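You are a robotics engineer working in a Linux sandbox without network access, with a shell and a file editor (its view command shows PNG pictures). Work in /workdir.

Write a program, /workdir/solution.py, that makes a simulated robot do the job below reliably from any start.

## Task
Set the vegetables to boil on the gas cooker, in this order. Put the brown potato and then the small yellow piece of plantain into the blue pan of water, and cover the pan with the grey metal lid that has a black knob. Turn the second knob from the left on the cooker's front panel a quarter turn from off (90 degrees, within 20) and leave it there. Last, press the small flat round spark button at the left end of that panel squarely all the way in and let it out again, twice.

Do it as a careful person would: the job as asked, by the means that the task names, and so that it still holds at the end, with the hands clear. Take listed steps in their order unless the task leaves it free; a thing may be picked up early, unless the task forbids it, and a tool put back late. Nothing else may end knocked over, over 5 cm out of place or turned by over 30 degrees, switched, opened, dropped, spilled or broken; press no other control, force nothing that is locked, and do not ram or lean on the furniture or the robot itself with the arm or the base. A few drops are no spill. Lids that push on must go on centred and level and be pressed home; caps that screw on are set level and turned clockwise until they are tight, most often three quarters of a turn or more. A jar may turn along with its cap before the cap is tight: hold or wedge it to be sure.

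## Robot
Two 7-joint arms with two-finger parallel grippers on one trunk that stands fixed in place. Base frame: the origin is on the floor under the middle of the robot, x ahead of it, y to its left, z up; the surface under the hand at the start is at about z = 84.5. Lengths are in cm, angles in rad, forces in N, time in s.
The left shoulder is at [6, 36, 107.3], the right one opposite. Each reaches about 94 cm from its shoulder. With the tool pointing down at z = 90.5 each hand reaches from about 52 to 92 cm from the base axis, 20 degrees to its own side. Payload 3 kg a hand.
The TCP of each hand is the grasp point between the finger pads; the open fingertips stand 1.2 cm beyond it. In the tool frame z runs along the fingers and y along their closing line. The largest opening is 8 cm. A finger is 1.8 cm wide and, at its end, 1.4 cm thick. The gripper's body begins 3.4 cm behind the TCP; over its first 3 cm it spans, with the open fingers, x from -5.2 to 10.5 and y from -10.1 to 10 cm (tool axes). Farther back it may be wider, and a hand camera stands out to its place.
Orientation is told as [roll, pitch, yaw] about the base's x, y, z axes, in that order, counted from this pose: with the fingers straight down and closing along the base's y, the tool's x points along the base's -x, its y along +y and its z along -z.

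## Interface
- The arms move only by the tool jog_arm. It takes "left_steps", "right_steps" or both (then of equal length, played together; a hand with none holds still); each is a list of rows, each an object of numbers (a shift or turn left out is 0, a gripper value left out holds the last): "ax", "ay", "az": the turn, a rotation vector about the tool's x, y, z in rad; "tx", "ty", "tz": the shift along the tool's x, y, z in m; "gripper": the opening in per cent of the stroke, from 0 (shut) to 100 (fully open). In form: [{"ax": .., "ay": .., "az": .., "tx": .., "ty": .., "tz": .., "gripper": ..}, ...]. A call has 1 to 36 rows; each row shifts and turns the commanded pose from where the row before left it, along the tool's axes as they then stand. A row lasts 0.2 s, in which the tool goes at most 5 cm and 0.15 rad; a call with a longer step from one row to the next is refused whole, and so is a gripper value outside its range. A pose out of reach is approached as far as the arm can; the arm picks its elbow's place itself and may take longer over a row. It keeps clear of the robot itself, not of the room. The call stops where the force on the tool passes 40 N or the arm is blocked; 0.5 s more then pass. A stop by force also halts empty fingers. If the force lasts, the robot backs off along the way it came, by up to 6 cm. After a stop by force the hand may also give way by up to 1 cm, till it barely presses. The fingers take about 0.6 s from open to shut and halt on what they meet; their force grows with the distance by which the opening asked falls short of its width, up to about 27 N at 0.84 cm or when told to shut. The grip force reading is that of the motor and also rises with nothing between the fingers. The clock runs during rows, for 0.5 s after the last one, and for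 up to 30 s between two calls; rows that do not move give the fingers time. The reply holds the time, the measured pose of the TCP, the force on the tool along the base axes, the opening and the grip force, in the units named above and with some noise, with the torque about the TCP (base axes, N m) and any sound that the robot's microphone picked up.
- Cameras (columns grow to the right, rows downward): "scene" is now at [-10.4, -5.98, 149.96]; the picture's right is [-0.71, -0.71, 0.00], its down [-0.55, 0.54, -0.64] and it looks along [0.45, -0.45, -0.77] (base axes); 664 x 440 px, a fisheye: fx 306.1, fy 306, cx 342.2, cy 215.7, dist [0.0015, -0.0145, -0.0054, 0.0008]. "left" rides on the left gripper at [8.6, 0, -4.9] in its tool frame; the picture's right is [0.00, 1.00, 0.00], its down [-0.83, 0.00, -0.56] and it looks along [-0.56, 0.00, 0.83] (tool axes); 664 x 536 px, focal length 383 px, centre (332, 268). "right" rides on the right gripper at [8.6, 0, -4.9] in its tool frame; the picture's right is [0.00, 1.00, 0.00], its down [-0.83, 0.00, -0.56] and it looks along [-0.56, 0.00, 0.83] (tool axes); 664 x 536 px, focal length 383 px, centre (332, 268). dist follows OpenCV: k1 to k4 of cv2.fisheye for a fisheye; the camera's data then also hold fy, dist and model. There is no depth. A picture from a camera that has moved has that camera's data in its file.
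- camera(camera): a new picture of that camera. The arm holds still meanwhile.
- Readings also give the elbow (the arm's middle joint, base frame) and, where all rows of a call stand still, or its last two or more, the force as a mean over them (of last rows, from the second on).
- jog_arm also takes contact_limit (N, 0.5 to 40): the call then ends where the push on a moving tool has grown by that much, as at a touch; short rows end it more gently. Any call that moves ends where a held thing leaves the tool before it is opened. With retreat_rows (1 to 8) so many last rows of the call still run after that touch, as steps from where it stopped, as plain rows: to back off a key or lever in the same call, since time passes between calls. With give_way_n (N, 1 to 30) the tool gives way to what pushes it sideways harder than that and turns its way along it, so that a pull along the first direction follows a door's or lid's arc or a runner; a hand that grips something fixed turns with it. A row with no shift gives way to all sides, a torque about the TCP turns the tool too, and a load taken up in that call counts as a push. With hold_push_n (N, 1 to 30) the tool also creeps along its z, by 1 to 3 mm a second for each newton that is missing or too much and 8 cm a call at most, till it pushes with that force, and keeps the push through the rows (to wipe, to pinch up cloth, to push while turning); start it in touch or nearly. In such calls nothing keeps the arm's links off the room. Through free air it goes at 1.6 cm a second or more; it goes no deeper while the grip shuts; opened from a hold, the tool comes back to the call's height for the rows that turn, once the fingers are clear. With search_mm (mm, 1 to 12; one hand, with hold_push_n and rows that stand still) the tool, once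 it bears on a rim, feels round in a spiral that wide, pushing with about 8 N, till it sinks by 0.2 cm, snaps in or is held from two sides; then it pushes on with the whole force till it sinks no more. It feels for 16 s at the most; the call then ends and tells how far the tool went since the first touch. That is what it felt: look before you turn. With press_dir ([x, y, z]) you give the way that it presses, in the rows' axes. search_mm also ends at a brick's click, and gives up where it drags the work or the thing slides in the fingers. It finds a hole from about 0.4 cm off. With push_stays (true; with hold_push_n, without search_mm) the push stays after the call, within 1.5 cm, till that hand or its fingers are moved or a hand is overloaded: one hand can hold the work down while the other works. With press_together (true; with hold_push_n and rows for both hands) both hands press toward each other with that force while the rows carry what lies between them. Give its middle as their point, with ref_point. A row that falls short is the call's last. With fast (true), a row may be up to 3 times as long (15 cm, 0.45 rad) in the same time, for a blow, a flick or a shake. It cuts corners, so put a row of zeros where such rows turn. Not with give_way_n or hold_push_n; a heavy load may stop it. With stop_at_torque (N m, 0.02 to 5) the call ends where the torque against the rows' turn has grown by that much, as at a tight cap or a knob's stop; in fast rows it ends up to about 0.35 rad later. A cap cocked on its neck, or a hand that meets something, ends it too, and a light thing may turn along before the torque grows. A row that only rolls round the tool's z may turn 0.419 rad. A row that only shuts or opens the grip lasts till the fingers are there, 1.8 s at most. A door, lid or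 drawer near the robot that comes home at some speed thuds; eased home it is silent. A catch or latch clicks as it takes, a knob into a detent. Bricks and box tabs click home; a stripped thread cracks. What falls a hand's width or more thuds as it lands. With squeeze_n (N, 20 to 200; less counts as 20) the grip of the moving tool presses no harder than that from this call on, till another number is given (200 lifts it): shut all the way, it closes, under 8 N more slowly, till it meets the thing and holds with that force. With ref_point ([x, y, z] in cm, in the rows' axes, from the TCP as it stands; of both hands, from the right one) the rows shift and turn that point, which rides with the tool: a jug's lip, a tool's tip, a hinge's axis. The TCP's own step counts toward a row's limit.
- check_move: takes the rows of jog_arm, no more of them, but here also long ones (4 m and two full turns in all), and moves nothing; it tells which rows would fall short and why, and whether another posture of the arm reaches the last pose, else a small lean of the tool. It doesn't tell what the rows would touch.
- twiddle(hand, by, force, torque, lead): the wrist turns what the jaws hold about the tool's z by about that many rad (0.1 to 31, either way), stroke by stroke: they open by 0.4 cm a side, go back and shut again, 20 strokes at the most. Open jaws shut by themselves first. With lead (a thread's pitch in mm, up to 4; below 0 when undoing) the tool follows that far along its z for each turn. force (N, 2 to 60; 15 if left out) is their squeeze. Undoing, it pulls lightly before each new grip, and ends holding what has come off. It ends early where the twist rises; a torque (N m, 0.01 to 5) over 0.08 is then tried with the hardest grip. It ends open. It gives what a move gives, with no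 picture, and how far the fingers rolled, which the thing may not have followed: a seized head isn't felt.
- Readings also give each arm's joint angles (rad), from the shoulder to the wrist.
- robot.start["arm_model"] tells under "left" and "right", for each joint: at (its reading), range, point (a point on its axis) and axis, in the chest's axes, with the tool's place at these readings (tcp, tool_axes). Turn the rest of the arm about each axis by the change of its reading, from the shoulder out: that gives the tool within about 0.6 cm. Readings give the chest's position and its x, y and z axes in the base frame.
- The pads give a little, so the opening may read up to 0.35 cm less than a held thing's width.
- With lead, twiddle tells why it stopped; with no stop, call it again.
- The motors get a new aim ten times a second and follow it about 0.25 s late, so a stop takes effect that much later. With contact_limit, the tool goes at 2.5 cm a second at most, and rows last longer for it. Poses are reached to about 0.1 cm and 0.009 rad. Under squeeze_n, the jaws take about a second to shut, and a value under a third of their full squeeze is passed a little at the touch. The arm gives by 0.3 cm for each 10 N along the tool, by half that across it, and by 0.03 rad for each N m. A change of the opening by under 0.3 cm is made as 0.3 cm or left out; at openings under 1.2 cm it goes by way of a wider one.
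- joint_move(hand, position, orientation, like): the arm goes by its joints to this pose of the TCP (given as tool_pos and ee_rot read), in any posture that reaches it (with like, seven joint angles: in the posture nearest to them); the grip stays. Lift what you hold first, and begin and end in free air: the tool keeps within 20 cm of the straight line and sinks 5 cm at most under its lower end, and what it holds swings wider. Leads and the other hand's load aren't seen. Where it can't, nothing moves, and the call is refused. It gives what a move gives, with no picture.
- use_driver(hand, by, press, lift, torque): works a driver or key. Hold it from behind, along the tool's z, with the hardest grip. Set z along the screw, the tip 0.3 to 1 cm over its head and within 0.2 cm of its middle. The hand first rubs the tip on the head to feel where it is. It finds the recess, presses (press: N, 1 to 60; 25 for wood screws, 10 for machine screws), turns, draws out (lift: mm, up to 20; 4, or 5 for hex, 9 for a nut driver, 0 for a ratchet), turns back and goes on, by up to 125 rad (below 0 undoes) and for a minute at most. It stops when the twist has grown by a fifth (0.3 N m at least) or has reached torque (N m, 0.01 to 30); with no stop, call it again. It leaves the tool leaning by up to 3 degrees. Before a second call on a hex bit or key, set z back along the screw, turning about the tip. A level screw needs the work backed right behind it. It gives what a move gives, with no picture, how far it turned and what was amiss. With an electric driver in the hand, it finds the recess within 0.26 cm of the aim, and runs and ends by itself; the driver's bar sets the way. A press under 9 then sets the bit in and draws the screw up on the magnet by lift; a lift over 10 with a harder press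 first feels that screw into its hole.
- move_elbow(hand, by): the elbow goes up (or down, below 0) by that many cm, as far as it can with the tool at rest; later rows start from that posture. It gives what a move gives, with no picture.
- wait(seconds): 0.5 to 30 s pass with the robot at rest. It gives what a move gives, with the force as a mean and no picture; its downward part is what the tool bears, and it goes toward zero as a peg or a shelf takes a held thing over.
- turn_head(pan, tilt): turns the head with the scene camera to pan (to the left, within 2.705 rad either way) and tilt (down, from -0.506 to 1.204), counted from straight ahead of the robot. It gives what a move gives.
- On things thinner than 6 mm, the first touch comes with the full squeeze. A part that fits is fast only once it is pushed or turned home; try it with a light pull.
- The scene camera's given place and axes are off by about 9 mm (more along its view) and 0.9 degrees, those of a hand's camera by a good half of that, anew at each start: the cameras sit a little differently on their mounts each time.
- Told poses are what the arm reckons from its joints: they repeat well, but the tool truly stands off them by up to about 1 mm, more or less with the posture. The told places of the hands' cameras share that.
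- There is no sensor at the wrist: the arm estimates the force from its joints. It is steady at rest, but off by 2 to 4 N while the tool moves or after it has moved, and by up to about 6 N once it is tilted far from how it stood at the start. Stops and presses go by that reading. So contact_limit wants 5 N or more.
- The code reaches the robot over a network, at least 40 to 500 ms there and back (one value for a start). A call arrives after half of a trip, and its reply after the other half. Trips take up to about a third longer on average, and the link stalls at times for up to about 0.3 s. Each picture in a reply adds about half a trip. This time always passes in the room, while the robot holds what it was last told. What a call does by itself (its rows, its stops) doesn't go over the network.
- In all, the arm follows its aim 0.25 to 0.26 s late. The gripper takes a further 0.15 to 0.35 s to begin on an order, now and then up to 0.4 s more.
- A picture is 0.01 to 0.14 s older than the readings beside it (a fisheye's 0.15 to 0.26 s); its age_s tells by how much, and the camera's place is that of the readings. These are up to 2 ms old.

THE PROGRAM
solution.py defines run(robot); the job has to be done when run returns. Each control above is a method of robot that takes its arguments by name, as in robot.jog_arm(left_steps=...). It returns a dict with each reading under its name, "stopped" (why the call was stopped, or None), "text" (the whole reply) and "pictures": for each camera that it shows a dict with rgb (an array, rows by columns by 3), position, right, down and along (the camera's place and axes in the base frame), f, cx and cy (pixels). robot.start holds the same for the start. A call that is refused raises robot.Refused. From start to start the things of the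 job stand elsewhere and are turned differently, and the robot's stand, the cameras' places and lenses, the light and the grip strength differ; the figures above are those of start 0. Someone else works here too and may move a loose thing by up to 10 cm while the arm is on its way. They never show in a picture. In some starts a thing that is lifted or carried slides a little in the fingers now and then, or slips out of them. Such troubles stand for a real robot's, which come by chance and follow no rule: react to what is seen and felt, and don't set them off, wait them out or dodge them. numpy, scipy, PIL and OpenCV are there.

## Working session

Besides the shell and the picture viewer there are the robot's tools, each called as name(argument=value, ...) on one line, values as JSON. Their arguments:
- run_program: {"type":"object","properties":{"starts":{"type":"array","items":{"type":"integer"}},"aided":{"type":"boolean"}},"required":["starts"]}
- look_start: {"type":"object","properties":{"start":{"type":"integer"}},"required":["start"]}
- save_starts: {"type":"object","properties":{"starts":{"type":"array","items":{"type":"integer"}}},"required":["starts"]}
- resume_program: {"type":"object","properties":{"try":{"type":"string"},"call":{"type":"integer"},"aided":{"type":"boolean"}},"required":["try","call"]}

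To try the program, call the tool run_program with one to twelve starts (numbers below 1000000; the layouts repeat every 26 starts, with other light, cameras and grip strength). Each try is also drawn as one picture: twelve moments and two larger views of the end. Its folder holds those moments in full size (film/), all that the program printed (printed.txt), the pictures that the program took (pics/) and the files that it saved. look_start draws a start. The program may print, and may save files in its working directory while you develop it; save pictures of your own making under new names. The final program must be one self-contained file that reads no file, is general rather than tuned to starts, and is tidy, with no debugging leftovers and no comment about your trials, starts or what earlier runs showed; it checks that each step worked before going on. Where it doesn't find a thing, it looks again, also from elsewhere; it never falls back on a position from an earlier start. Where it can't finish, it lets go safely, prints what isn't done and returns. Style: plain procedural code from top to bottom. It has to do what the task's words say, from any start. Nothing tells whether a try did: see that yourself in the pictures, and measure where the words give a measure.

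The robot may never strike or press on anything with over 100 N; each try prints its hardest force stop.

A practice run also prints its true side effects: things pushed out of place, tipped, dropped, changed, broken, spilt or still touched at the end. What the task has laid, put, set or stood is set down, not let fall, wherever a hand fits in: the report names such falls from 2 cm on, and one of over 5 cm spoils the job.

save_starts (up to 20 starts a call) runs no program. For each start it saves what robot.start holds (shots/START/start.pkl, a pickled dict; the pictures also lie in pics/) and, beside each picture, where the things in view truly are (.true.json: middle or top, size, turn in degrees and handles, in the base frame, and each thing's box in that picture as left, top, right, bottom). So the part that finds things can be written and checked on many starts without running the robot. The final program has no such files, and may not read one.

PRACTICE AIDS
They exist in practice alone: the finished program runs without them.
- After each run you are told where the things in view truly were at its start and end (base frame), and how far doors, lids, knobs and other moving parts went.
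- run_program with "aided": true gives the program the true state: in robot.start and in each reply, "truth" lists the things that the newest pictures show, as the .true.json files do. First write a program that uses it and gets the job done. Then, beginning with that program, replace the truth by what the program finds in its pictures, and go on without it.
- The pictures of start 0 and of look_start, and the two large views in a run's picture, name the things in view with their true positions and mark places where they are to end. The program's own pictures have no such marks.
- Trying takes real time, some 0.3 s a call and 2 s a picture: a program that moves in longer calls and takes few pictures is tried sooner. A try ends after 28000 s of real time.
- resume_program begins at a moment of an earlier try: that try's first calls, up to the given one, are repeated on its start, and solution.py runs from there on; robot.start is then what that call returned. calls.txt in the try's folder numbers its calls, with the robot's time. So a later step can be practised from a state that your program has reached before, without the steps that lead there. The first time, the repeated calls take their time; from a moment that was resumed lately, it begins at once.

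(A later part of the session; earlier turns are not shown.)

```bash
cd /workdir/dev; cat src/g_job.py
```

```text
# ---------------------------------------------------------------- finding things

# Places in the cooker's frame from over which the hands see the counter and then the hob.
SEARCH_POINTS = [(12, 36, 97), (32, 37, 97), (8, 54, 97), (38, 6, 97), (38, -16, 97), (16, -16, 97), (18, 2, 97)]


def first_pictures(world):
    """Yields the hands' pictures of the start, then others with each hand drawn back and swung outward."""
    for hand in HANDS:
        picture = world["robot"].start["pictures"][hand]
        world["mounts"][hand].append(camera_mount(picture))
        yield develop(picture, world["mounts"][hand][0])
    for hand, back in (("right", 2), ("left", 7)):
        position, axes = tool_pose(world, hand)
        position -= back * heading(bearing(hand, position))
        for angle in (0.6, 1.2):
            jog(world, hand, [(position, turn(-MIRROR[hand][1] * angle * UP) @ axes)])
            yield snap(world, hand)


def notice(world, picture, names):
    """Notes the places of those of some things that a picture shows where they weren't known to be."""
    for name in names:
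        place = pan_rim(picture) if name == "pan" else glimpse(world, picture, name)
        if place is not None and (name not in world["things"] or apart(place, world["things"][name]["place"]) > 1.5):
            world["things"][name] = dict(place=place)


def search(world, name):
    """Yields where a thing is supposed to be; while it isn't there, looks over the worktops for it."""
    for point in [None] + 2 * SEARCH_POINTS[::1 if name in ("potato", "plantain") else -1]:
        way = point and reach(world, top_views(to_base(world, point), HANDS, spread=0))
        if way:
            notice(world, snap(world, way["hand"]), missing(world))
        if name in world["things"]:
            yield world["things"][name]["place"]
            del world["things"][name]
    raise RuntimeError(f"the {name} was not found")


def survey(world):
    """Finds the cooker, and roughly where the loose things are."""
    pictures, hobs = [], []
    for picture in first_pictures(world):
        pictures.append(picture)
        hobs.append(find_hob(picture))
        score, world["origin"], world["axes"] = max(hobs, key=lambda hob: hob[0])
        if score > 0.19 and len(pictures) > 1:
            break
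    if score < 0.11:
        del world["origin"]
        raise RuntimeError("the cooker was not found")
    for picture in pictures[::-1]:
        notice(world, picture, missing(world))
    for name in missing(world):
        next(search(world, name))


def reach_view(world, views, hands):
    """Brings one of some hands, or else any hand, to one of the views that a function gives for them."""
    return reach(world, views(hands)) or reach(world, views(HANDS))


def look_round(world, place, hands):
    """Yields pictures of a place from three sides above it."""
    way = reach_view(world, lambda choice: top_views(place, choice), hands)
    for pose in way["poses"] if way else ():
        jog(world, way["hand"], [pose], step=4.0)
        yield snap(world, way["hand"])


def inspect(world, name, place, hands):
    """Measures a thing that should be near a place, noting its neighbours; gives None if it isn't there."""
    for _ in range(4):
        sightings = []
        for picture in look_round(world, place, hands):
            notice(world, picture, {"pan", "potato", "plantain"} - {name, *world["in pan"]})
            sightings.append(sight(world, picture, name, place))
            if not sightings[-1] or apart(sightings[-1]["place"], place) > 3.5:
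                break
        sightings = [seen for seen in sightings if seen]
        whole = [seen for seen in sightings if seen["outline"] is not None]
        thing = measure(name, whole) if len(whole) == 3 else None
        if thing or not sightings:
            return thing
        place = world["things"][name]["place"] = sightings[-1]["place"]
    return None


def locate(world, name, ways):
    """Finds and measures a thing, with the hand that is best placed for the given ways to take it."""
    for place in search(world, name):
        ranked = ranked_ways(world, ways(world, name), opening=APPROACH_GAP[name], ignore=(name, "other arm"))
        thing = inspect(world, name, place, [ranked[0]["hand"]] if ranked else HANDS)
        if thing:
            world["things"][name] = thing
            return


def view_pan(world, vegetable=None):
    """Measures the pan from above, and notes it if a vegetable that should lie in it does."""
    for place in search(world, "pan"):
        for _ in range(2):
            pictures = list(look_round(world, place, HANDS))
            rims = [rim for rim in map(pan_rim, pictures) if rim is not None]
            if not rims:
                break
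            aimed, place = place, np.mean(rims, axis=0)
            if len(rims) > 1 and apart(aimed, place) < 3.0:
                world["things"]["pan"] = dict(place=place, handle=pan_handle(pictures, place))
                for picture in pictures if vegetable else ():
                    seen = glimpse(world, picture, vegetable)
                    if seen is not None and over_pan(world, seen):
                        world["in pan"][vegetable] = seen
                return


def over_pan(world, place):
    return apart(place, world["things"]["pan"]["place"]) < PAN_RADIUS


def still_there(world, hand, name):
    """Whether a look from the hand shows the thing where it was measured."""
    place, picture = world["things"][name]["place"], snap(world, hand)
    if name == "lid" and knob_from_aside(picture, place):
        return True
    seen = sight(world, picture, name, place)
    if seen and np.linalg.norm(np.cross(unit(seen["place"] - seen["eye"]), place - seen["eye"])) > 0.25 * WIDTH[name]:
        world["things"][name] = dict(place=seen["place"])
        return False
    return bool(seen)


# ---------------------------------------------------------------- taking and letting go

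def holds(world):
    """Whether the thing that was taken is still between the fingers."""
    hand, name = world["held"]["hand"], world["held"]["name"]
    if name == "plantain":
        return plantain_in_hand(world, hand)
    return finger_gap(world, hand) > 0.6 * WIDTH[name]


def close_gently(world, hand):
    """Closes slowly on the soft plantain to a little under its width, or else its height, which holds it lightly."""
    for size in (WIDTH["plantain"], 2 * (LOOKS["plantain"][0] - COUNTER_TOP)):
        set_fingers(world, hand, size - 0.55, gently=True)
        if note(world, world["robot"].wait(seconds=1.2))[hand + "_grip_force"] > 2.0:
            return


def take(world, name, ways):
    """Grips a measured thing in the best of some ways; gives that way, or None with the hand clear again."""
    way = reach(world, ways, opening=APPROACH_GAP[name], ignore=(name,))
    if not way or not still_there(world, way["hand"], name):
        return None
    hand, (above, grip) = way["hand"], way["poses"][:2]
    world["held"] = dict(hand=hand, name=name, above=above, grip=grip, place=world["things"][name]["place"])
    set_fingers(world, hand, APPROACH_GAP[name])
    if (not jog(world, hand, [backed(grip, 5)]) and still_there(world, hand, name)
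            and not jog(world, hand, [grip], step=0.4, contact_limit=7)):
        if name == "plantain":
            close_gently(world, hand)
        else:
            set_fingers(world, hand, 0)
        if not jog(world, hand, [shifted(grip, 0.8 * UP)], step=0.4) and holds(world):
            del world["things"][name]
            return way
    release(world, above, world["things"][name]["place"])
    return None


def release(world, clear, place):
    """Opens the fingers and takes them to a clear pose, noting the place where the thing should be now."""
    hand, name = world["held"]["hand"], world["held"]["name"]
    world["held"] = None
    world["things"][name] = dict(place=place)
    set_fingers(world, hand, max(finger_gap(world, hand), WIDTH[name]) + 1.0)
    jog(world, hand, [clear], step=2.0)
    set_fingers(world, hand, OPEN)


def carry(world, poses, step=1.5, **options):
    """Takes the held thing through poses; tells whether it is still held. If not, the hand is made free."""
    hand = world["held"]["hand"]
    if poses:
        jog(world, hand, poses, step=step, **options)
    if holds(world):
        return True
    position, axes = tool_pose(world, hand)
    release(world, (at_height(position, max(position[2], PAN_RIM + 3)), axes),
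            at_height(position, world["held"]["place"][2]))
    return False


def load_fit(world):
    """How a hand with its load is to be fitted into the room."""
    hand, name = world["held"]["hand"], world["held"]["name"]
    return dict(opening=finger_gap(world, hand), load=min(WIDTH[name] / 2, 2.2))


def put_back(world):
    """Sets the held thing down where it was taken."""
    held = world["held"]
    poses = [shifted(held["grip"], 4 * UP), held["grip"]]
    reach(world, [dict(hand=held["hand"], poses=poses, cost=0)], **load_fit(world))
    if carry(world, [held["grip"]], step=0.4, contact_limit=7):
        release(world, held["above"], held["place"])


# ---------------------------------------------------------------- the vegetables

def vegetable_ways(world, name):
    """Grips of a vegetable, each with the added cost of reaching into the pan with that hand."""
    ways = []
    for hand in HANDS:
        drops = ranked_ways(world, pan_drops(world, name, [hand]), opening=WIDTH[name],
                            ignore=("pan", name, "other arm"))
        if drops:
            ways += [dict(way, cost=way["cost"] + drops[0]["cost"]) for way in vegetable_grips(world, name, [hand])]
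    return ways


def draw_nearer(world):
    """Sets a poorly gripped thing down again where it is easier to reach; tells whether there is such a spot."""
    held = world["held"]
    poses = tool_pose(world, held["hand"]), held["grip"], held["above"]
    for shift, _ in sorted(nearer_spots(world, held["hand"], held["place"]), key=lambda spot: spot[1]):
        over, down, clear = (shifted(pose, shift) for pose in poses)
        if np.isfinite(can_jog(world, held["hand"], [over, down, clear], opening=OPEN)):
            if carry(world, [over], step=0.8) and carry(world, [down], step=0.3, contact_limit=7):
                release(world, clear, held["place"] + shift)
            return True
    return False


def lower_into_pan(world):
    """Carries the held vegetable into the pan and lets it go there, or else puts it back.

    It is let go deep in the pan, or where it comes to rest on what lies there already.
    """
    held, pan = world["held"], world["things"]["pan"]
    hand, name, hang = held["hand"], held["name"], np.linalg.norm(held["grip"][0] - held["place"])
    for _ in range(3):
        way = reach(world, pan_drops(world, name, [hand], hang if name == "potato" else 0.0), ignore=("pan",),
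                    opening=finger_gap(world, hand), load=SHAPES[name][0][0] + hang)
        if not carry(world, []):
            return
        rim = pan_rim(snap(world, hand)) if way else None
        if rim is None:
            break
        if apart(rim, pan["place"]) > 1.3:
            pan["place"] = rim
            continue
        over, low = way["poses"]
        jog(world, hand, [(at_height(low[0], PAN_RIM + 3.5), low[1])], step=1.5)
        jog(world, hand, [low], step=0.4, contact_limit=7)
        if tool_pose(world, hand)[0][2] < PAN_RIM + (0.4 if world["in pan"] else -1.0):
            release(world, over, at_height(low[0], LOOKS[name][0]))
            return
        jog(world, hand, [over])
    put_back(world)
    del pan["handle"]


def put_in_pan(world, name):
    nearer = 0
    for _ in range(10):
        if over_pan(world, world["things"][name]["place"]):
            view_pan(world, name)
        elif "handle" not in world["things"]["pan"]:
            view_pan(world)
        if name not in world["in pan"]:
            locate(world, name, vegetable_ways)
            if over_pan(world, world["things"][name]["place"]):
                world["in pan"][name] = world["things"][name]["place"]
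        if name in world["in pan"]:
            del world["things"][name]
            return
        way = "handle" in world["things"]["pan"] and take(world, name, vegetable_ways(world, name))
        if way and not way["firm"] and nearer < 2 and draw_nearer(world):
            nearer += 1
        elif way and carry(world, way["poses"][2:]):
            lower_into_pan(world)
    raise RuntimeError(f"the {name} could not be put into the pan")


# ---------------------------------------------------------------- the lid

def move_lid(world):
    """Takes the measured lid by its knob and sets it on the pan, or back if it doesn't come to rest there."""
    way = take(world, "lid", lid_ways(world, "lid"))
    if not way:
        del world["things"]["pan"]["handle"]
        return
    above, grip, raised, free, high, over, low, clear = way["poses"]
    if not (carry(world, [raised, free, high, over]) and carry(world, [low], step=0.2, contact_limit=6)):
        return
    if tool_pose(world, way["hand"])[0][2] > low[0][2] + 0.25:
        release(world, clear, world["things"]["pan"]["place"] + LID_KNOB_RISE * UP)
    elif carry(world, [over, high, free, raised]) and carry(world, [grip], step=0.2, contact_limit=6):
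        release(world, above, world["held"]["place"])
        view_pan(world)


def cover_pan(world):
    for _ in range(7):
        locate(world, "lid", lid_ways)
        if "handle" not in world["things"]["pan"]:
            view_pan(world)
        knob, rim = world["things"]["lid"]["place"], world["things"]["pan"]["place"]
        if apart(knob, rim) < 0.8 and abs(knob[2] - PAN_RIM - LID_KNOB_RISE) < 1.0:
            return
        move_lid(world)
    raise RuntimeError("the lid could not be set on the pan")


# ---------------------------------------------------------------- the panel

def view_panel(world, hands):
    """Measures the panel from close by and gives the second knob's angle, clockwise from off."""
    for v in (6, 3, 9, 0):
        way = reach_view(world, lambda choice: panel_views(world, to_base(world, KNOB + [0, v, 0]), choice), hands)
        angle = read_panel(world, snap(world, way["hand"])) if way else None
        if angle is not None:
            return angle
    raise RuntimeError("the cooker's knobs were not found")


def turn_knob(world):
    ranked = ranked_ways(world, knob_ways(world, 0.0, np.pi / 2), opening=None, ignore=("other arm",))
    hands = [ranked[0]["hand"]] if ranked else HANDS
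    for _ in range(5):
        angle = view_panel(world, hands)
        if abs(angle - np.pi / 2) < np.radians(9):
            return
        way = reach(world, knob_ways(world, angle, np.pi / 2 - angle), opening=None)
        if not way:
            continue
        hand, (before, grip, half, turned, after) = way["hand"], way["poses"]
        set_fingers(world, hand, 2.6)
        if jog(world, hand, [grip], step=0.3, contact_limit=9) or set_fingers(world, hand, 0, gently=True) < 0.5:
            after = before
        elif jog(world, hand, [half, turned], step_turn=0.1, stop_at_torque=1.5):
            after = backed(tool_pose(world, hand), 2.4)
        set_fingers(world, hand, 2.6)
        jog(world, hand, [after], step=1.0)
        set_fingers(world, hand, OPEN)
    raise RuntimeError("the knob could not be set to a quarter turn")


def press_once(world, hand, near):
    """Pushes the button in small steps till it clicks, then on to its stop, and lets it out.

    Tells whether it clicked.
    """
    inward, robot = world["axes"] @ PANEL_IN, world["robot"]
    jog(world, hand, [near], step=1.0)
    step = [dict(zip(("tx", "ty", "tz"), (0.0006 * inward @ near[1]).tolist()))] * 3
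    idle = np.array(world["readings"][hand + "_contact_force"])
    clicked = False
    for _ in range(12):
        reply = note(world, robot.jog_arm(**{hand + "_steps": step + [{}]}))
        clicked = "heard: click" in reply["text"]
        if clicked or reply["stopped"] or (idle - reply[hand + "_contact_force"]) @ inward > 22:
            break
    if clicked:
        note(world, robot.jog_arm(**{hand + "_steps": 3 * step + [{}, {}]}))
    jog(world, hand, [shifted(near, -1.0 * inward)], step=1.0)
    return clicked


def press_button(world):
    presses = 0
    for _ in range(4):
        way = reach(world, button_ways(world), opening=None)
        if way:
            hand, (before, near, _) = way["hand"], way["poses"]
            set_fingers(world, hand, 0)
            while presses < 2 and press_once(world, hand, near):
                presses += 1
            jog(world, hand, [before])
            set_fingers(world, hand, OPEN)
            if presses == 2:
                return
        view_panel(world, HANDS)
    raise RuntimeError(f"the button clicked {presses} times out of two")


# ---------------------------------------------------------------- the job

def let_go(world):
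    """Sets down what is still held and takes the hands out of the way."""
    if world["held"]:
        put_back(world)
    for hand in HANDS:
        park(world, hand, joints(world, OTHER[hand]))


def run(robot):
    world = {"robot": robot, "readings": robot.start, "random": np.random.default_rng(0),
             "mounts": {hand: [] for hand in HANDS}, "things": {}, "in pan": {}, "parked": set(), "held": None}
    steps = [("finding the things", survey, ()),
             ("potato into the pan", put_in_pan, ("potato",)),
             ("plantain into the pan", put_in_pan, ("plantain",)),
             ("lid on the pan", cover_pan, ()),
             ("knob a quarter turn", turn_knob, ()),
             ("spark button twice", press_button, ())]
    for index, (_, step, arguments) in enumerate(steps):
        try:
            step(world, *arguments)
        except (RuntimeError, robot.Refused) as problem:
            print(f"Stopped: {problem}. Not done: {', '.join(title for title, _, _ in steps[index:])}.")
            break
    else:
        print("All steps are done.")
    if "origin" in world:
        let_go(world)
```

```bash
cd /workdir/dev; cat src/a_kin.py src/b_plan.py
```

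```text
"""Potato and plantain into the pan, lid on, gas knob a quarter turn, spark button twice.

Lengths are in cm and angles in rad. A pose is a pair (position, axes) in the base frame.
The cooker's frame has its origin on the floor under the second knob: u runs into the
cooker, v to its left and z up.
"""
import itertools

import cv2
import numpy as np
from scipy.ndimage import gaussian_filter, gaussian_filter1d, label, median_filter
from scipy.optimize import least_squares
from scipy.spatial.distance import cdist
from scipy.spatial.transform import Rotation


# ---------------------------------------------------------------- geometry

UP = np.array([0.0, 0.0, 1.0])
TOOL_DOWN = np.diag([-1.0, 1.0, -1.0])


def unit(v):
    return v / (np.linalg.norm(v, axis=-1, keepdims=True) + 1e-12)


def dot(a, b):
    return (a * b).sum(-1)


def turn(vector):
    return Rotation.from_rotvec(vector).as_matrix()


def turn_between(axes, goal):
    """The rotation vector that takes these axes to the goal, in the base frame."""
    return Rotation.from_matrix(goal @ np.swapaxes(axes, -1, -2)).as_rotvec()


def heading(angle):
    return np.stack([np.cos(angle), np.sin(angle), np.zeros_like(angle)], -1)


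def apart(a, b):
    """Level distance between two points."""
    return np.hypot(a[0] - b[0], a[1] - b[1])


def at_height(point, z):
    return np.array([point[0], point[1], z])


def between(start, goal, step, step_turn):
    """Poses along the straight way from one pose to another, the first left out."""
    rotation = turn_between(start[1], goal[1])
    count = int(max(np.linalg.norm(goal[0] - start[0]) / step, np.linalg.norm(rotation) / step_turn)) + 1
    return [(start[0] + (goal[0] - start[0]) * i / count, turn(rotation * i / count) @ start[1])
            for i in range(1, count + 1)]


def subdivided(poses, step, step_turn):
    return [p for start, goal in zip(poses, poses[1:]) for p in between(start, goal, step, step_turn)]


def to_base(world, points):
    return world["origin"] + np.asarray(points, float) @ world["axes"].T


def to_cooker(world, points):
    return (points - world["origin"]) @ world["axes"]


# ---------------------------------------------------------------- the arms

HANDS = ("left", "right")
OTHER = {"left": "right", "right": "left"}
MIRROR = {"right": np.array([1.0, 1.0, 1.0]), "left": np.array([1.0, -1.0, 1.0])}
SHOULDER = np.array([6.0, -36.0, 107.3])      # the right one; the left arm is its mirror image
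UPPER_ARM, FOREARM, ELBOW_OFFSET, WRIST_OFFSET, HAND_LENGTH = 31.6, 38.4, 8.25, 8.8, 20.7
SENSE = np.array([1, 1, 1, -1, 1, -1, 1])
LOW = np.array([-2.862, -1.728, -2.862, 0.45, -2.862, -0.576, -3.648])
HIGH = np.array([2.862, 1.728, 2.862, 3.037, 2.862, 3.124, 2.077])
OPEN = 8.0

# Balls that cover an arm: link (7 is the tool), middle in that link's axes, radius.
BALLS = np.array([
    (0, 0, 0, -19, 6.3), (0, 0, 0, -12, 6.3), (0, 0, -3, -6, 6.3), (0, 0, -7, 0, 6.3),
    (1, 0, 0, 0, 6.3), (1, 0, 0, 7, 6.3), (1, 0, -6, 3, 6.3), (1, 0, -12, 0, 6.3), (1, 0, -18, 0, 6.3),
    (2, 0, 0, -8, 6.2), (2, 4, 3, -4, 6.0), (2, 8.25, 7, 0, 5.8),
    (3, 0, 0, 0, 5.8), (3, 0, 0, 7, 5.8), (3, -4, 4, 3, 6.0), (3, -8.25, 9, 0, 6.2),
    (4, 0, 0, -24, 6.0), (4, 0, 3.5, -19, 5.2), (4, 0, 7, -14.5, 4.3), (4, 0, 8.5, -10, 4.1),
    (4, 0, 8.5, -5.5, 4.5), (4, 0, 8.2, 0, 5.4),
    (5, 0, 0, 0, 5.3), (5, 4.4, 0, 0, 5.3), (5, 8.8, 3.5, 0, 5.3), (5, 8.8, -2, 0, 5.0),
    (7, 0, 0, -13.5, 5.0), (7, 0, -6.3, -12.3, 3.0),
    *[(7, 0, y, z, 3.1) for y in (-7.7, -3.8, 0, 3.8, 7.7) for z in (-6.3, -8.5)],
    (7, 9.2, 0, -6.1, 2.2), (7, 5.5, 0, -8.5, 2.0), (7, -3.6, 0, -6.3, 2.4)])
LINK, RADII = BALLS[:, 0].astype(int), BALLS[:, 4]
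MOVING = LINK >= 2
OWN_PAIRS = np.argwhere((LINK[:, None] <= 1) & (LINK >= 5) | (LINK[:, None] <= 3) & (LINK == 7)).T


def link_frames(hand, q):
    """Origins (n, 8, 3) and axes (n, 8, 3, 3) of the seven links and the tool."""
    angles = np.atleast_2d(q) * SENSE + [0, 0, 0, 0, 0, np.pi, np.pi / 4]
    chain = ((0, 0, 0), (0, 0, -1), (0, UPPER_ARM, 1), (ELBOW_OFFSET, 0, 1),
             (-ELBOW_OFFSET, FOREARM, -1), (0, 0, 1), (WRIST_OFFSET, 0, 1))
    x, y, z = (np.tile(axis, (len(angles), 1)) for axis in np.eye(3))
    origin = np.tile(SHOULDER, (len(angles), 1))
    origins, axes = [], []
    for (a, d, twist), angle in zip(chain, angles.T):
        if twist:
            y, z = twist * z, -twist * y
        origin = origin + a * x + d * z
        c, s = np.cos(angle)[:, None], np.sin(angle)[:, None]
        x, y = c * x + s * y, c * y - s * x
        origins.append(origin)
        axes.append(np.stack([x, y, z], -1))
    origins.append(origin + HAND_LENGTH * z)
    axes.append(np.stack([(y - x) / np.sqrt(2), -(x + y) / np.sqrt(2) * MIRROR[hand][1], z], -1))
    return np.stack(origins, 1) * MIRROR[hand], np.stack(axes, 1) * MIRROR[hand][:, None]


def joint_margin(q):
    return np.minimum(q - LOW, HIGH - q).min(-1)


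def postures(hand, pose):
    """Joint readings (n, 7) that reach a tool pose, for readings all over the last joint's range."""
    rolls = np.linspace(LOW[6], HIGH[6], 100)
    tx, ty, tz = (pose[1] * MIRROR[hand][:, None] * MIRROR[hand]).T
    x6 = -np.cos(rolls)[:, None] * tx + np.sin(rolls)[:, None] * ty
    span = pose[0] * MIRROR[hand] - HAND_LENGTH * tz - WRIST_OFFSET * x6 - SHOULDER
    upper, fore = np.hypot(UPPER_ARM, ELBOW_OFFSET), np.hypot(FOREARM, ELBOW_OFFSET)
    found = []
    with np.errstate(invalid="ignore", divide="ignore"):
        q4 = (np.arctan(ELBOW_OFFSET / UPPER_ARM) + np.arctan(ELBOW_OFFSET / FOREARM)
              + np.arccos((dot(span, span) - upper ** 2 - fore ** 2) / (2 * upper * fore)))
        c4, s4 = np.cos(q4)[:, None], -np.sin(q4)[:, None]
        across = UPPER_ARM * s4 + ELBOW_OFFSET * (c4 - 1)
        along = UPPER_ARM * c4 - ELBOW_OFFSET * s4 + FOREARM
        a, b = dot(span, x6), -span @ tz
        for branch in (1, -1):
            wrist = np.arctan2(a, b) + branch * np.arccos(along[:, 0] / np.hypot(a, b))
            c6, s6 = np.cos(wrist)[:, None], np.sin(wrist)[:, None]
            x5, y4 = c6 * x6 + s6 * tz, s6 * x6 - c6 * tz
            x4 = (span - along * y4) / across
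            q5 = np.arctan2(-dot(x5, np.cross(x4, y4)), dot(x5, x4))
            q6 = (np.pi + 2 - wrist) % (2 * np.pi) - 2
            x3, z3 = c4 * x4 - s4 * y4, s4 * x4 + c4 * y4
            for flip in (1, -1):
                q1, q2 = np.arctan2(flip * z3[:, 1], flip * z3[:, 0]), flip * np.arccos(z3[:, 2])
                x2 = np.stack([np.cos(q2) * np.cos(q1), np.cos(q2) * np.sin(q1), -np.sin(q2)], -1)
                q3 = np.arctan2(x3[:, 1] * np.cos(q1) - x3[:, 0] * np.sin(q1), dot(x3, x2))
                found.append(np.stack([q1, q2, q3, q4, q5, q6, rolls], -1))
        found = np.concatenate(found)
        return found[(joint_margin(found) > 0.08) & (np.abs(found[:, 2]) < 1.65)]


def follow(hand, q, poses):
    """Joint readings (poses, n, 7) as arms in n postures jog through close poses, and their worst misses."""
    track, miss = [], np.zeros(len(q))
    for position, goal in poses:
        for _ in range(2):
            origins, axes = link_frames(hand, q)
            spin = axes[:, :7, :, 2] * SENSE[:, None] * MIRROR[hand][1]
            rates = np.concatenate([np.cross(spin, origins[:, 7:] - origins[:, :7]) / 100, spin], 2)
            error = np.c_[(position - origins[:, 7]) / 100, turn_between(axes[:, 7], goal)]
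            normal = np.swapaxes(rates, 1, 2) @ rates + 1e-5 * np.eye(6)
            q = q + (rates @ np.linalg.solve(normal, error[..., None]))[..., 0]
        miss = np.maximum(miss, 100 * np.linalg.norm(error[:, :3], axis=1))
        track.append(q)
    return np.array(track), miss


def arm_balls(hand, q):
    """Middles (n, balls, 3) of the balls that cover an arm, and the tool's positions and axes."""
    origins, axes = link_frames(hand, q)
    local = BALLS[:, 1:4] * np.where(LINK[:, None] == 7, MIRROR[hand], 1)
    return origins[:, LINK] + np.einsum("nbij,bj->nbi", axes[:, LINK], local), origins[:, 7], axes[:, 7]


# ---------------------------------------------------------------- the room

COUNTER_TOP, GRATE_TOP = 88.5, 87.6

# The fitted kitchen round the cooker, as boxes: from and to in u, v and z.
FURNITURE = np.array([
    (0.5, 70, -29.5, 19.5, 0, 85.5),          # cooker
    (7, 53, -29, 18, 0, GRATE_TOP),           # pan supports
    (53, 70, -29.5, 19.5, 0, 102),            # cooker's back
    (-2, 1, -27, 10.5, 78, 82.3),             # knobs
    (-5.1, 1, -28, 18, 70.8, 73.5),           # oven handle
    (-2, 70, 26.5, 250, 0, COUNTER_TOP),      # left counter
    (46, 60, 32, 47, 0, 97),                  # soap tub
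    (42, 70, 58, 250, 0, 122),                # taps
    (-2, 70, 115, 250, 0, 115),               # things beyond the sink
    (-250, 0, -250, -40, 0, COUNTER_TOP),     # right counter
    (0, 70, -250, -46, 0, COUNTER_TOP),
    (-250, 70, -250, -58, 0, 122),            # things on the right counter
    (60, 90, -250, 250, 0, 250),              # wall
    (23, 70, -250, 250, 136, 250),            # wall cupboards
    (-14, 30, 105, 250, 136, 250),
    (-250, 70, -250, -42, 150, 250)], float)

# The space over the hob and the counter where the loose things may be.
WORKTOPS = np.array([(0, 55, -29, 52, 0, 96.5), (0, 15, 52, 64, 0, 96.5)])

# The wall cupboards' open doors and their knobs, as upright slabs: both ends in u and v, half thickness,
# from and to in z.
DOORS = np.array([(27.7, -10.3, 7, 17.3, 2.5, 135.5, 250), (9, 15, 11, 17, 2.2, 138, 145),
                  (28.4, 25.5, -11, 39.6, 2.5, 135.5, 250), (-7.7, 38, -8.6, 35.5, 2.2, 138, 145),
                  (28.5, 70, -13, 74.4, 2.5, 135.5, 250), (-9.5, 74, -9.8, 71, 2.2, 138, 145)], float)

# The robot's platform, mast and head as boxes and the columns under its arms as slabs, in the base frame.
TRUNK = np.array([(-21, 16.2, -49, 49, 0, 73.3), (-21, -13, -4, 4, 74, 150), (-24, -2, -14, 14, 142, 170)], float)
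COLUMNS = np.array([(back, y, front, y, radius, 74, top) for y in (-36, 36) for back, front, radius, top
                    in ((-1, 5, 10.6, 77.2), (-1, 7.4, 8.3, 82.8), (-1, 7.4, 7.3, 84.8), (6, 6, 7.6, 113))])


def box_distance(points, boxes):
    nearest = np.full(points.shape[:-1], np.inf)
    for box in boxes:
        x, y, z = (np.maximum(box[2 * i] - points[..., i], points[..., i] - box[2 * i + 1]) for i in range(3))
        outside = np.sqrt(np.maximum(x, 0) ** 2 + np.maximum(y, 0) ** 2 + np.maximum(z, 0) ** 2)
        nearest = np.minimum(nearest, outside + np.minimum(np.maximum(np.maximum(x, y), z), 0))
    return nearest


def slab_distance(points, slabs):
    nearest = np.full(points.shape[:-1], np.inf)
    for u0, v0, u1, v1, radius, bottom, top in slabs:
        u, v, du, dv = points[..., 0] - u0, points[..., 1] - v0, u1 - u0, v1 - v0
        share = np.clip((u * du + v * dv) / (du * du + dv * dv + 1e-9), 0, 1)
        side = np.hypot(u - share * du, v - share * dv) - radius
        rise = np.maximum(bottom - points[..., 2], points[..., 2] - top)
        outside = np.hypot(np.maximum(side, 0), np.maximum(rise, 0))
        nearest = np.minimum(nearest, outside + np.minimum(np.maximum(side, rise), 0))
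    return nearest


def arm_distance(points, hand, q):
    """How far points are from an arm in any of some postures."""
    balls = arm_balls(hand, q)[0]
    gaps = cdist(points.reshape(-1, 3), balls.reshape(-1, 3)) - np.tile(RADII, len(balls))
    return gaps.min(1).reshape(points.shape[:-1])


def loose_slabs(world, ignore):
    """The loose things where they were last seen, as upright slabs in the cooker's frame."""
    slabs = []
    for name, thing in world["things"].items():
        if name in ignore:
            continue
        u, v, z = to_cooker(world, thing["place"])
        for radius, top in SHAPES[name]:
            slabs.append((u, v, u, v, radius, 0, z + top))
        if name == "pan" and "handle" in thing:
            tip = to_cooker(world, thing["place"] + HANDLE_REACH * thing["handle"])
            slabs.append((u, v, tip[0], tip[1], 1.2, z - 2.3, z - 0.3))
        elif name == "pan":
            slabs.append((u, v, u, v, HANDLE_REACH + 1.5, z - 2.3, z))
    return slabs


def missing(world):
    """The names of the loose things whose places aren't known."""
    known = (*world["things"], *world["in pan"], world["held"] and world["held"]["name"])
    return [name for name in SHAPES if name not in known]


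def clearance(world, hand, q, opening=OPEN, load=0.0, ignore=()):
    """The room that an arm has in each posture. The hand's counts threefold, as its shape is well known.

    With no opening the fingers are left out. Load is the radius of a thing between them,
    which has to stay low over the worktops.
    """
    balls, position, axes = arm_balls(hand, q)
    extra = [(0, 0, 0, load)] if load else []
    if opening is not None:
        extra += [(0, side * (opening / 2 + y), z, radius) for side in (-1, 1)
                  for y, z, radius in ((0.7, 0.2, 1.1), (1.3, -2.0, 1.4))]
    extra = np.array(extra).reshape(-1, 4)
    points = np.concatenate([balls[:, MOVING], position[:, None] + extra[:, :3] @ np.swapaxes(axes, 1, 2)], 1)
    radii = np.r_[RADII[MOVING], extra[:, 3]]
    weights = np.r_[np.where(LINK[MOVING] == 7, 3, 1), np.full(len(extra), 3)]
    local = to_cooker(world, points)
    boxes = np.vstack([FURNITURE, WORKTOPS]) if missing(world) else FURNITURE
    room = np.minimum(box_distance(local, boxes), slab_distance(local, loose_slabs(world, ignore)))
    fixed = np.minimum.reduce([slab_distance(local, DOORS), box_distance(points, TRUNK),
                               slab_distance(points, COLUMNS)])
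    if "other arm" not in ignore:
        fixed = np.minimum(fixed, arm_distance(points, OTHER[hand], joints(world, OTHER[hand])) - 1)
    first, second = OWN_PAIRS
    own = np.linalg.norm(balls[:, first] - balls[:, second], axis=-1) - RADII[first] - RADII[second]
    least = np.minimum(np.minimum((room - radii) * weights, fixed - radii).min(1), own.min(1))
    if load:
        u, _, z = to_cooker(world, position).T
        least = np.minimum(least, np.minimum(u + 4, 112 - z))
    return least


# ---------------------------------------------------------------- planning

def strain(room, margin):
    """The cost of passing near obstacles and joint limits; infinite where too near."""
    cost = 0.25 * np.maximum(5 - room, 0) ** 2 + 40 * np.maximum(0.35 - margin, 0) ** 2
    return np.where((room > 0.8) & (margin > 0.08), cost, np.inf)


def track_strain(world, hand, q, poses, **fit):
    """For arms that stand in the first pose in n postures: the cost of jogging through the others."""
    track, miss = follow(hand, q, poses[:1] + subdivided(poses, 2.0, 0.12))
    jump = np.abs(np.diff(track, axis=0)).max((0, 2), initial=0)
    margin = joint_margin(track).min(0)
    cost = np.full(len(q), np.inf)
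    good = (miss < 0.5) & (jump < 0.45) & (margin > 0.08)
    if good.any():
        room = clearance(world, hand, track[:, good].reshape(-1, 7), **fit).reshape(len(track), -1).min(0)
        cost[good] = strain(room, margin[good]) + 10 * np.maximum(jump[good] - 0.2, 0)
    return cost


def best_posture(world, hand, poses, **fit):
    """The cost of the best posture in the first pose from which the others can be jogged, and that posture."""
    choices = [postures(hand, pose) for pose in (poses[-1], poses[len(poses) // 2], poses[0])]
    if min(map(len, choices)) == 0:
        return np.inf, None
    for q in choices:
        cost = strain(clearance(world, hand, q, **fit), joint_margin(q))
        if np.isinf(cost).all():
            return np.inf, None
    q = q[np.isfinite(cost)]
    q = q[::len(q) // 24 + 1]
    cost = track_strain(world, hand, q, poses, **fit) + 0.4 * np.linalg.norm(q - joints(world, hand), axis=1)
    return cost.min(), q[cost.argmin()]


def ranked_ways(world, ways, **fit):
    """The workable ones of some ways, best first. A way has a hand, poses and a cost; it gains a posture."""
    found = []
    for way in sorted(ways, key=lambda way: way["cost"]):
        if found and (way["cost"] + 1.0 > found[0]["total"] or len(found) >= 20):
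            break
        cost, q = best_posture(world, way["hand"], way["poses"], **fit)
        if np.isfinite(cost):
            found = sorted(found + [dict(way, total=way["cost"] + cost, q=q)], key=lambda way: way["total"])
    return found


def route(world, hand, goal, **fit):
    """Postures that lead to the goal by free straight joint moves, if any. Random trees grow from both ends."""
    ends, random = np.array([joints(world, hand), goal]), world["random"]
    end_room = clearance(world, hand, ends, **fit)

    def free(starts, goals, wanted):
        q = np.linspace(starts, goals, int(np.abs(starts - goals).sum(-1).max() / 0.07) + 2)
        needed = np.minimum(wanted, (end_room - 0.4 + 2.5 * wanted * cdist(q.reshape(-1, 7), ends)).min(1))
        return (clearance(world, hand, q.reshape(-1, 7), **fit) > needed).reshape(len(q), -1).all(0)

    trees, paths = [end[None] for end in ends], [[[end]] for end in ends]
    for age in np.linspace(0, 1, 120):
        wanted, distances = min(4.0, 4.6 - 3 * age), cdist(trees[0][-20:], trees[1][-1500:])
        first, second = np.arange(-len(distances), 0), distances.argmin(1) - distances.shape[1]
        nearest = np.argsort(distances.min(1))[:2]
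        for pair in nearest[free(trees[0][first[nearest]], trees[1][second[nearest]], wanted)][:1]:
            ahead, path = np.array(paths[0][first[pair]] + paths[1][second[pair]][::-1]), []
            while len(ahead) > 1:
                ahead = ahead[np.flatnonzero(np.r_[True, free(ahead[0], ahead[1:], wanted)])[1:].max(initial=1):]
                path.append(ahead[0])
            return path
        for side, tree in enumerate(trees):
            aims = ends[0] + random.uniform(size=(20, 1)) * (goal - ends[0]) + (0.4 + age) * random.normal(size=(20, 7))
            aims[:6] = trees[1 - side][random.integers(len(trees[1 - side]), size=6)]
            parents = cdist(aims, tree).argmin(1)
            tips = np.clip(tree[parents] + 0.35 * unit(aims - tree[parents]), LOW + 0.15, HIGH - 0.15)
            grown = free(tree[parents], tips, wanted)
            trees[side] = np.vstack([tree, tips[grown]])
            paths[side] += [paths[side][parent] + [tip] for parent, tip in zip(parents[grown], tips[grown])]
    return []
```

```bash
cd /workdir/dev; cat src/c_move.py
```

```text
# ---------------------------------------------------------------- moving

def note(world, reply):
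    world["readings"] = reply
    return reply


def joints(world, hand):
    return np.array(world["readings"][hand + "_joint angles"])


def tool_pose(world, hand):
    axes = Rotation.from_euler("xyz", world["readings"][hand + "_ee_rot"]).as_matrix() @ TOOL_DOWN
    return np.array(world["readings"][hand + "_tool_pos"]), axes


def finger_gap(world, hand):
    return world["readings"][hand + "_gripper_width"]


def shifted(pose, shift):
    return pose[0] + shift, pose[1]


def backed(pose, distance):
    return shifted(pose, -distance * pose[1][:, 2])


def jog(world, hand, poses, step=3.0, step_turn=0.12, **options):
    """Takes the tool through poses in straight lines; tells why it was stopped, or None."""
    path = [tool_pose(world, hand)]
    path += subdivided(path + list(poses), step, step_turn)
    rows = [dict(zip(("tx", "ty", "tz", "ax", "ay", "az"),
                     np.r_[(b[0] - a[0]) @ a[1] / 100, turn_between(a[1], b[1]) @ a[1]].tolist()))
            for a, b in zip(path, path[1:])]
    for first in range(0, len(rows), 36):
        reply = note(world, world["robot"].jog_arm(**{hand + "_steps": rows[first:first + 36]}, **options))
        if reply["stopped"]:
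            return reply["stopped"]
    return "fell short" if np.linalg.norm(tool_pose(world, hand)[0] - path[-1][0]) > 0.7 else None


def set_fingers(world, hand, opening, gently=False):
    rows = [{"gripper": float(np.clip(100 * opening / OPEN, 0, 100))}]
    note(world, world["robot"].jog_arm(**{hand + "_steps": rows}, squeeze_n=20 if gently else 200))
    return finger_gap(world, hand)


def travel(world, hand, goal, **fit):
    """Takes an arm to a posture by short joint moves; tells whether it arrived."""
    path = route(world, hand, goal, **fit)
    for start, end in zip([joints(world, hand), *path], path):
        for q in np.linspace(start, end, int(np.abs(end - start).max() / 0.7) + 2)[1:]:
            origins, axes = link_frames(hand, q)
            orientation = Rotation.from_matrix(axes[0, 7] @ TOOL_DOWN).as_euler("xyz")
            try:
                reply = world["robot"].joint_move(hand=hand, position=origins[0, 7].tolist(),
                                                  orientation=orientation.tolist(), like=q.tolist())
            except world["robot"].Refused:
                return False
            if note(world, reply)["stopped"]:
                return False
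    return bool(path)


def can_jog(world, hand, poses, **fit):
    """The cost of jogging through poses from where the arm stands."""
    return track_strain(world, hand, joints(world, hand)[None], [tool_pose(world, hand)] + list(poses), **fit)[0]


def park(world, hand, coming):
    """Folds an arm away from the work, the furniture and the postures that the other arm is to come to."""
    q = np.array([(swing, lean, 0, fold, 0, wrist, -0.8) for swing in np.linspace(-2.4, 1.2, 19)
                  for lean, fold, wrist in ((-0.5, 2.6, 1.3), (-0.9, 2.7, 1.4), (-0.9, 2.7, 0.8))])
    q = np.vstack([joints(world, hand), q])
    balls = arm_balls(hand, q)[0]
    gap = (arm_distance(balls, OTHER[hand], coming) - RADII).min(1)
    if hand in world["parked"] and gap[0] > min(6, gap.max() - 0.5):
        return
    away = box_distance(to_cooker(world, balls[:, MOVING]), np.array([(-30, 50, -30, 50, 0, 130)])) - RADII[MOVING]
    cost = 0.6 * np.linalg.norm(q - q[0], axis=1) - 0.9 * np.minimum(away, 12).mean(1) + np.maximum(8 - gap, 0) ** 2
    cost += strain(clearance(world, hand, q) - 2, joint_margin(q))
    for best in np.argsort(cost)[:min(4, np.isfinite(cost).sum())]:
        if best == 0 or travel(world, hand, q[best]):
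            world["parked"].add(hand)
            return


def reach(world, ways, **fit):
    """Brings a hand to the first pose of the best way, able to jog through the rest; gives that way, or None."""
    ways = [dict(way, cost=way["cost"] + (way["hand"] in world["parked"])) for way in ways]
    alone = dict(fit, ignore=(*fit.get("ignore", ()), "other arm"))
    passing = dict(fit, ignore=(), opening=OPEN if fit.get("opening") is None else fit["opening"])
    for way in ranked_ways(world, ways, **alone)[:4]:
        hand, poses = way["hand"], way["poses"]
        park(world, OTHER[hand], follow(hand, way["q"][None], poses[:1] + subdivided(poses, 4.0, 0.2))[0][:, 0])
        cost, q = best_posture(world, hand, poses, **fit)
        if np.isinf(cost):
            continue
        world["parked"].discard(hand)
        if max(can_jog(world, hand, poses, **fit), can_jog(world, hand, poses[:1], **passing)) < cost + 1.0:
            arrived = not jog(world, hand, poses[:1], step=2.0 if world["held"] else 4.0)
        else:
            arrived = travel(world, hand, q, **passing)
        if arrived and np.isfinite(can_jog(world, hand, poses, **fit)):
            return way
        if world["held"] and not holds(world):
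            break
    return None
```

```bash
cd /workdir/dev; cat src/z_debug.py; cat w18.py | head -40; ls /workdir/runs | tail -14; cat ev.sh
```

```text
import pickle, sys, time, traceback
_plain_run = run
_DEBUG = {"shots": [], "log": None, "world": None, "skip": set()}
def _say(*a):
    if _DEBUG["log"] is None: _DEBUG["log"] = open("log.txt", "w")
    print(*a, file=_DEBUG["log"], flush=True)
def _stack():
    return ">".join(f.name for f in traceback.extract_stack() if f.filename.endswith("solution.py") and not f.name.startswith(("_", "<")) and f.name not in ("run", "call", "traced"))
class _Spy:
    def __init__(self, robot): self._r = robot; self.start = robot.start; self.Refused = robot.Refused; self.n = 0; self.h = "left"
    def __getattr__(self, name):
        def call(**k):
            w = _DEBUG["world"]
            try: r = getattr(self._r, name)(**k)
            except self.Refused as e: _say("  REFUSED", name, _stack(), e, k.get("hand"), np.round(k.get("like", 0), 2).tolist(), [joints(w, h).round(2).tolist() for h in HANDS]); raise
            self.n += 1
            if name == "camera":
                c = k["camera"]; p = r["pictures"][c]
                state = {x: w.get(x) for x in ("origin", "axes", "mounts")}; state["things"] = {n: dict(t) for n, t in w["things"].items()}
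                _DEBUG["shots"].append(dict(n=self.n, tag=_stack(), hand=c, pic={x: y for x, y in p.items() if x != "rgb"}, png=cv2.imencode(".png", p["rgb"])[1], truth=r.get("truth"), state=state,
                                            r={x: y for x, y in w["readings"].items() if x not in ("pictures", "truth", "text")}))
                _say(self.n, "pic", len(_DEBUG["shots"]) - 1, c, _stack())
            else:
                h = k.get("hand") or ("left" if "left_steps" in k else "right" if "right_steps" in k else self.h); self.h = h
                heard = [l for l in r["text"].split("\n") if not l.startswith(("time", "left_", "right_", "chest", "head pan", "stops so far", "stopped", "left joints allow", "right joints allow"))]
                tcp = np.round(to_cooker(w, np.array(r[h + "_tool_pos"])), 1).tolist() if "origin" in w else r[h + "_tool_pos"]
                _say(self.n, "t%.0f" % r["time"], name[:5], h[0], _stack().split(">", 1)[-1], tcp, "w", r[h + "_gripper_width"], r[h + "_grip_force"], "F", r[h + "_contact_force"], *heard, "STOP " + r["stopped"][:110] if r["stopped"] else "")
            return r
        return call
def _trace(name):
    f = globals()[name]
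    def traced(*a, **k):
        t = time.process_time(); out = f(*a, **k); w = _DEBUG["world"]
        def short(x):
            if isinstance(x, dict): return {n: short(v) for n, v in x.items() if n in ("hand", "cost", "total", "place", "closing", "score", "misfit", "firm", "potato", "plantain")}
            if isinstance(x, (list, tuple)): return [short(v) for v in x]
            if isinstance(x, np.ndarray) and x.shape == (3,) and x[2] > 50 and "origin" in w: return np.round(to_cooker(w, x), 2).tolist()
            if isinstance(x, np.ndarray): return np.round(x, 2).tolist()
            return round(float(x), 2) if isinstance(x, (float, np.floating)) else x
        _say("   =", name, *[x for x in a if isinstance(x, str)], "->", short(out), "cpu %.1f" % (time.process_time() - t)); return out
    globals()[name] = traced
for _n in "reach measure glimpse sight still_there pan_rim pan_handle read_panel plantain_in_hand find_hob".split():
    if _n in globals(): _trace(_n)
_plain_survey = survey
def survey(world):
    _DEBUG["world"] = world; _plain_survey(world); _say("   = origin", world["origin"], np.degrees(np.arctan2(world["axes"][1, 0], world["axes"][0, 0])))
def run(robot):
    try: _plain_run(_Spy(robot))
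    finally:
        start = {k: v for k, v in robot.start.items()}
        pickle.dump(dict(shots=_DEBUG["shots"], start=start), open("data.pkl", "wb"))
import pickle,sys,json,cv2,numpy as np
sys.path.insert(0,'/workdir')
import solution as S
np.set_printoptions(precision=1,suppress=True,linewidth=200)
TRUE=np.array([(27.7,-10.3,6.7,17.5,0.9,136.2,250),(9,15,11,17,1.5,139.7,142.7),(28.4,25.5,-11.3,39.7,0.9,136.2,250),(-7.7,38,-8.6,35.5,1.5,139.7,142.7),(28.5,70,-13.3,74.4,0.9,136.2,250),(-9.5,74,-9.8,71,1.5,139.7,142.7)])
def layout(n):
    st=pickle.load(open(f'/workdir/shots/{n}/start.pkl','rb'))
    th={}
    for c in ('scene','left','right'):
        for t in json.load(open(f'/workdir/shots/{n}/pics/000_{c}.true.json'))['things']: th[t['name']]=t
    kn=th.get('front left ring knob')
    ax=np.array(kn['axis']); yaw=np.arctan2(ax[1],ax[0]); 
    return st,dict(origin=np.r_[kn['centre'][:2],0],axes=S.turn(S.UP*yaw),readings=st)
def room(world,h,q,D):
    b=S.arm_balls(h,q)[0]; return (S.slab_distance(S.to_cooker(world,b),D)-S.RADII).min(1)
if __name__=='__main__':
  for n in range(26):
    st,world=layout(n); out=[]
    for h in S.HANDS:
        q=np.array(st[h+'_joint angles']); p,a=S.tool_pose(world,h)
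        poses=[(p,S.turn(-S.MIRROR[h][1]*x*S.UP)@a) for x in np.linspace(0,1.2,13)]
        tr=S.follow(h,q[None],poses)[0][:,0]
        r=room(world,h,tr,TRUE)
        out.append(f"{h} model {room(world,h,q,S.DOORS)[0]:.1f} true {r[0]:.1f} swing {r[:7].min():.1f} {r.min():.1f}")
    print(n,*out,sep=' | ')
130_start308
130_start316
131_start286
131_start289
131_start294
131_start295
131_start297
131_start299
131_start300
131_start302
131_start305
131_start306
131_start320
131_start334
#!/bin/bash
# unusual events of a run
for d in /workdir/runs/$1_start*; do L=$d/log.txt; echo "== $(basename $d) joint $(grep -c ' joint ' $L) pics $(grep -c ' pic ' $L) measures $(grep -c '= measure' $L) takes $(grep -c 'take>set_fingers.*w [0-9.]* 2\|close_gently \[' $L) $(tail -1 $d/printed.txt | cut -c1-80)"; grep "STOP\|REFUSED\|thud\|reach -> None\|measure.* -> None\|sight.* -> None\|read_panel -> None\|-> False\|search>" $L | grep -v "move_lid>carry>jog.*as much as was asked\| joint .*search>" | sed 's/the commanded pose is now.*//; s/stopped in //' | cut -c1-${2:-210} | head -${3:-12}; done
```

```bash
cd /workdir/dev; ./ev.sh 131 200 12; grep -il "leant" /workdir/runs/131_*/log.txt
```

```text
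== 131_start286 joint 56 pics 39 measures 4 takes 3 All steps are done.
   = sight lid -> None cpu 0.0
87 t169 jog_a r locate>search>reach>jog [13.7, 4.1, 107.3] w 7.94 0.0 F [0.2, -0.6, 0.2] 
88 pic 25 right cover_pan>locate>search>snap
   = sight lid -> None cpu 0.0
92 t184 jog_a r locate>search>reach>jog [12.9, -12.3, 107.2] w 7.94 0.1 F [-1.0, -0.4, -0.5] 
93 pic 27 right cover_pan>locate>search>snap
== 131_start289 joint 57 pics 34 measures 4 takes 1 All steps are done.
== 131_start294 joint 55 pics 40 measures 4 takes 1 All steps are done.
8 pic 0 left survey>survey>search>snap
   = sight potato -> None cpu 0.0
26 pic 6 left put_in_pan>locate>search>snap
   = sight potato -> None cpu 0.0
39 pic 8 left put_in_pan>locate>search>snap
== 131_start295 joint 55 pics 34 measures 4 takes 1 All steps are done.
== 131_start297 joint 47 pics 34 measures 4 takes 1 All steps are done.
== 131_start299 joint 53 pics 41 measures 5 takes 1 All steps are done.
5 t17 jog_a r survey>search>reach>jog [17.3, -2.7, 107.4] w 8.01 0.0 F [1.8, -1.6, 3.3] 
6 pic 0 right survey>survey>search>snap
9 pic 1 right survey>survey>search>snap
   = still_there right plantain -> False cpu 0.1
== 131_start300 joint 53 pics 34 measures 4 takes 1 All steps are done.
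== 131_start302 joint 64 pics 39 measures 5 takes 1 All steps are done.
== 131_start305 joint 59 pics 37 measures 4 takes 1 All steps are done.
4 t15 jog_a r survey>search>reach>jog [15.7, -2.3, 107.3] w 8.01 0.0 F [-0.3, 1.0, 0.9] 
5 pic 0 right survey>survey>search>snap
   = sight lid -> None cpu 0.0
102 t152 jog_a r locate>search>reach>jog [13.4, 0.6, 107.4] w 8.01 0.0 F [-1.2, 0.2, 2.2] 
103 pic 26 right cover_pan>locate>search>snap
== 131_start306 joint 32 pics 45 measures 11 takes 0 Stopped: the plantain could not be put into the pan. Not done: plantain into the
   = still_there left plantain -> False cpu 0.1
   = reach -> None cpu 0.2
   = reach -> None cpu 0.2
   = reach -> None cpu 0.2
   = reach -> None cpu 0.2
   = reach -> None cpu 0.2
   = reach -> None cpu 0.2
   = reach -> None cpu 0.3
   = reach -> None cpu 0.2
   = reach -> None cpu 0.2
== 131_start320 joint 47 pics 34 measures 4 takes 1 All steps are done.
== 131_start334 joint 57 pics 43 measures 4 takes 2 All steps are done.
8 pic 0 left survey>survey>search>snap
32 t48 jog_a l locate>search>reach>jog [8.3, 32.8, 107.5] w 8.01 0.0 F [1.4, -0.5, -1.5] 
33 pic 8 left put_in_pan>locate>search>snap
   = sight potato -> None cpu 0.0
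50 pic 11 left put_in_pan>locate>search>snap
98 t138 jog_a l take>close_gently>set_fingers [15.7, 32.1, 91.1] w 3.1 0.1 F [0.7, 0.2, 0.1] STOP row 1 (left hand): the held thing left the tool; 
```

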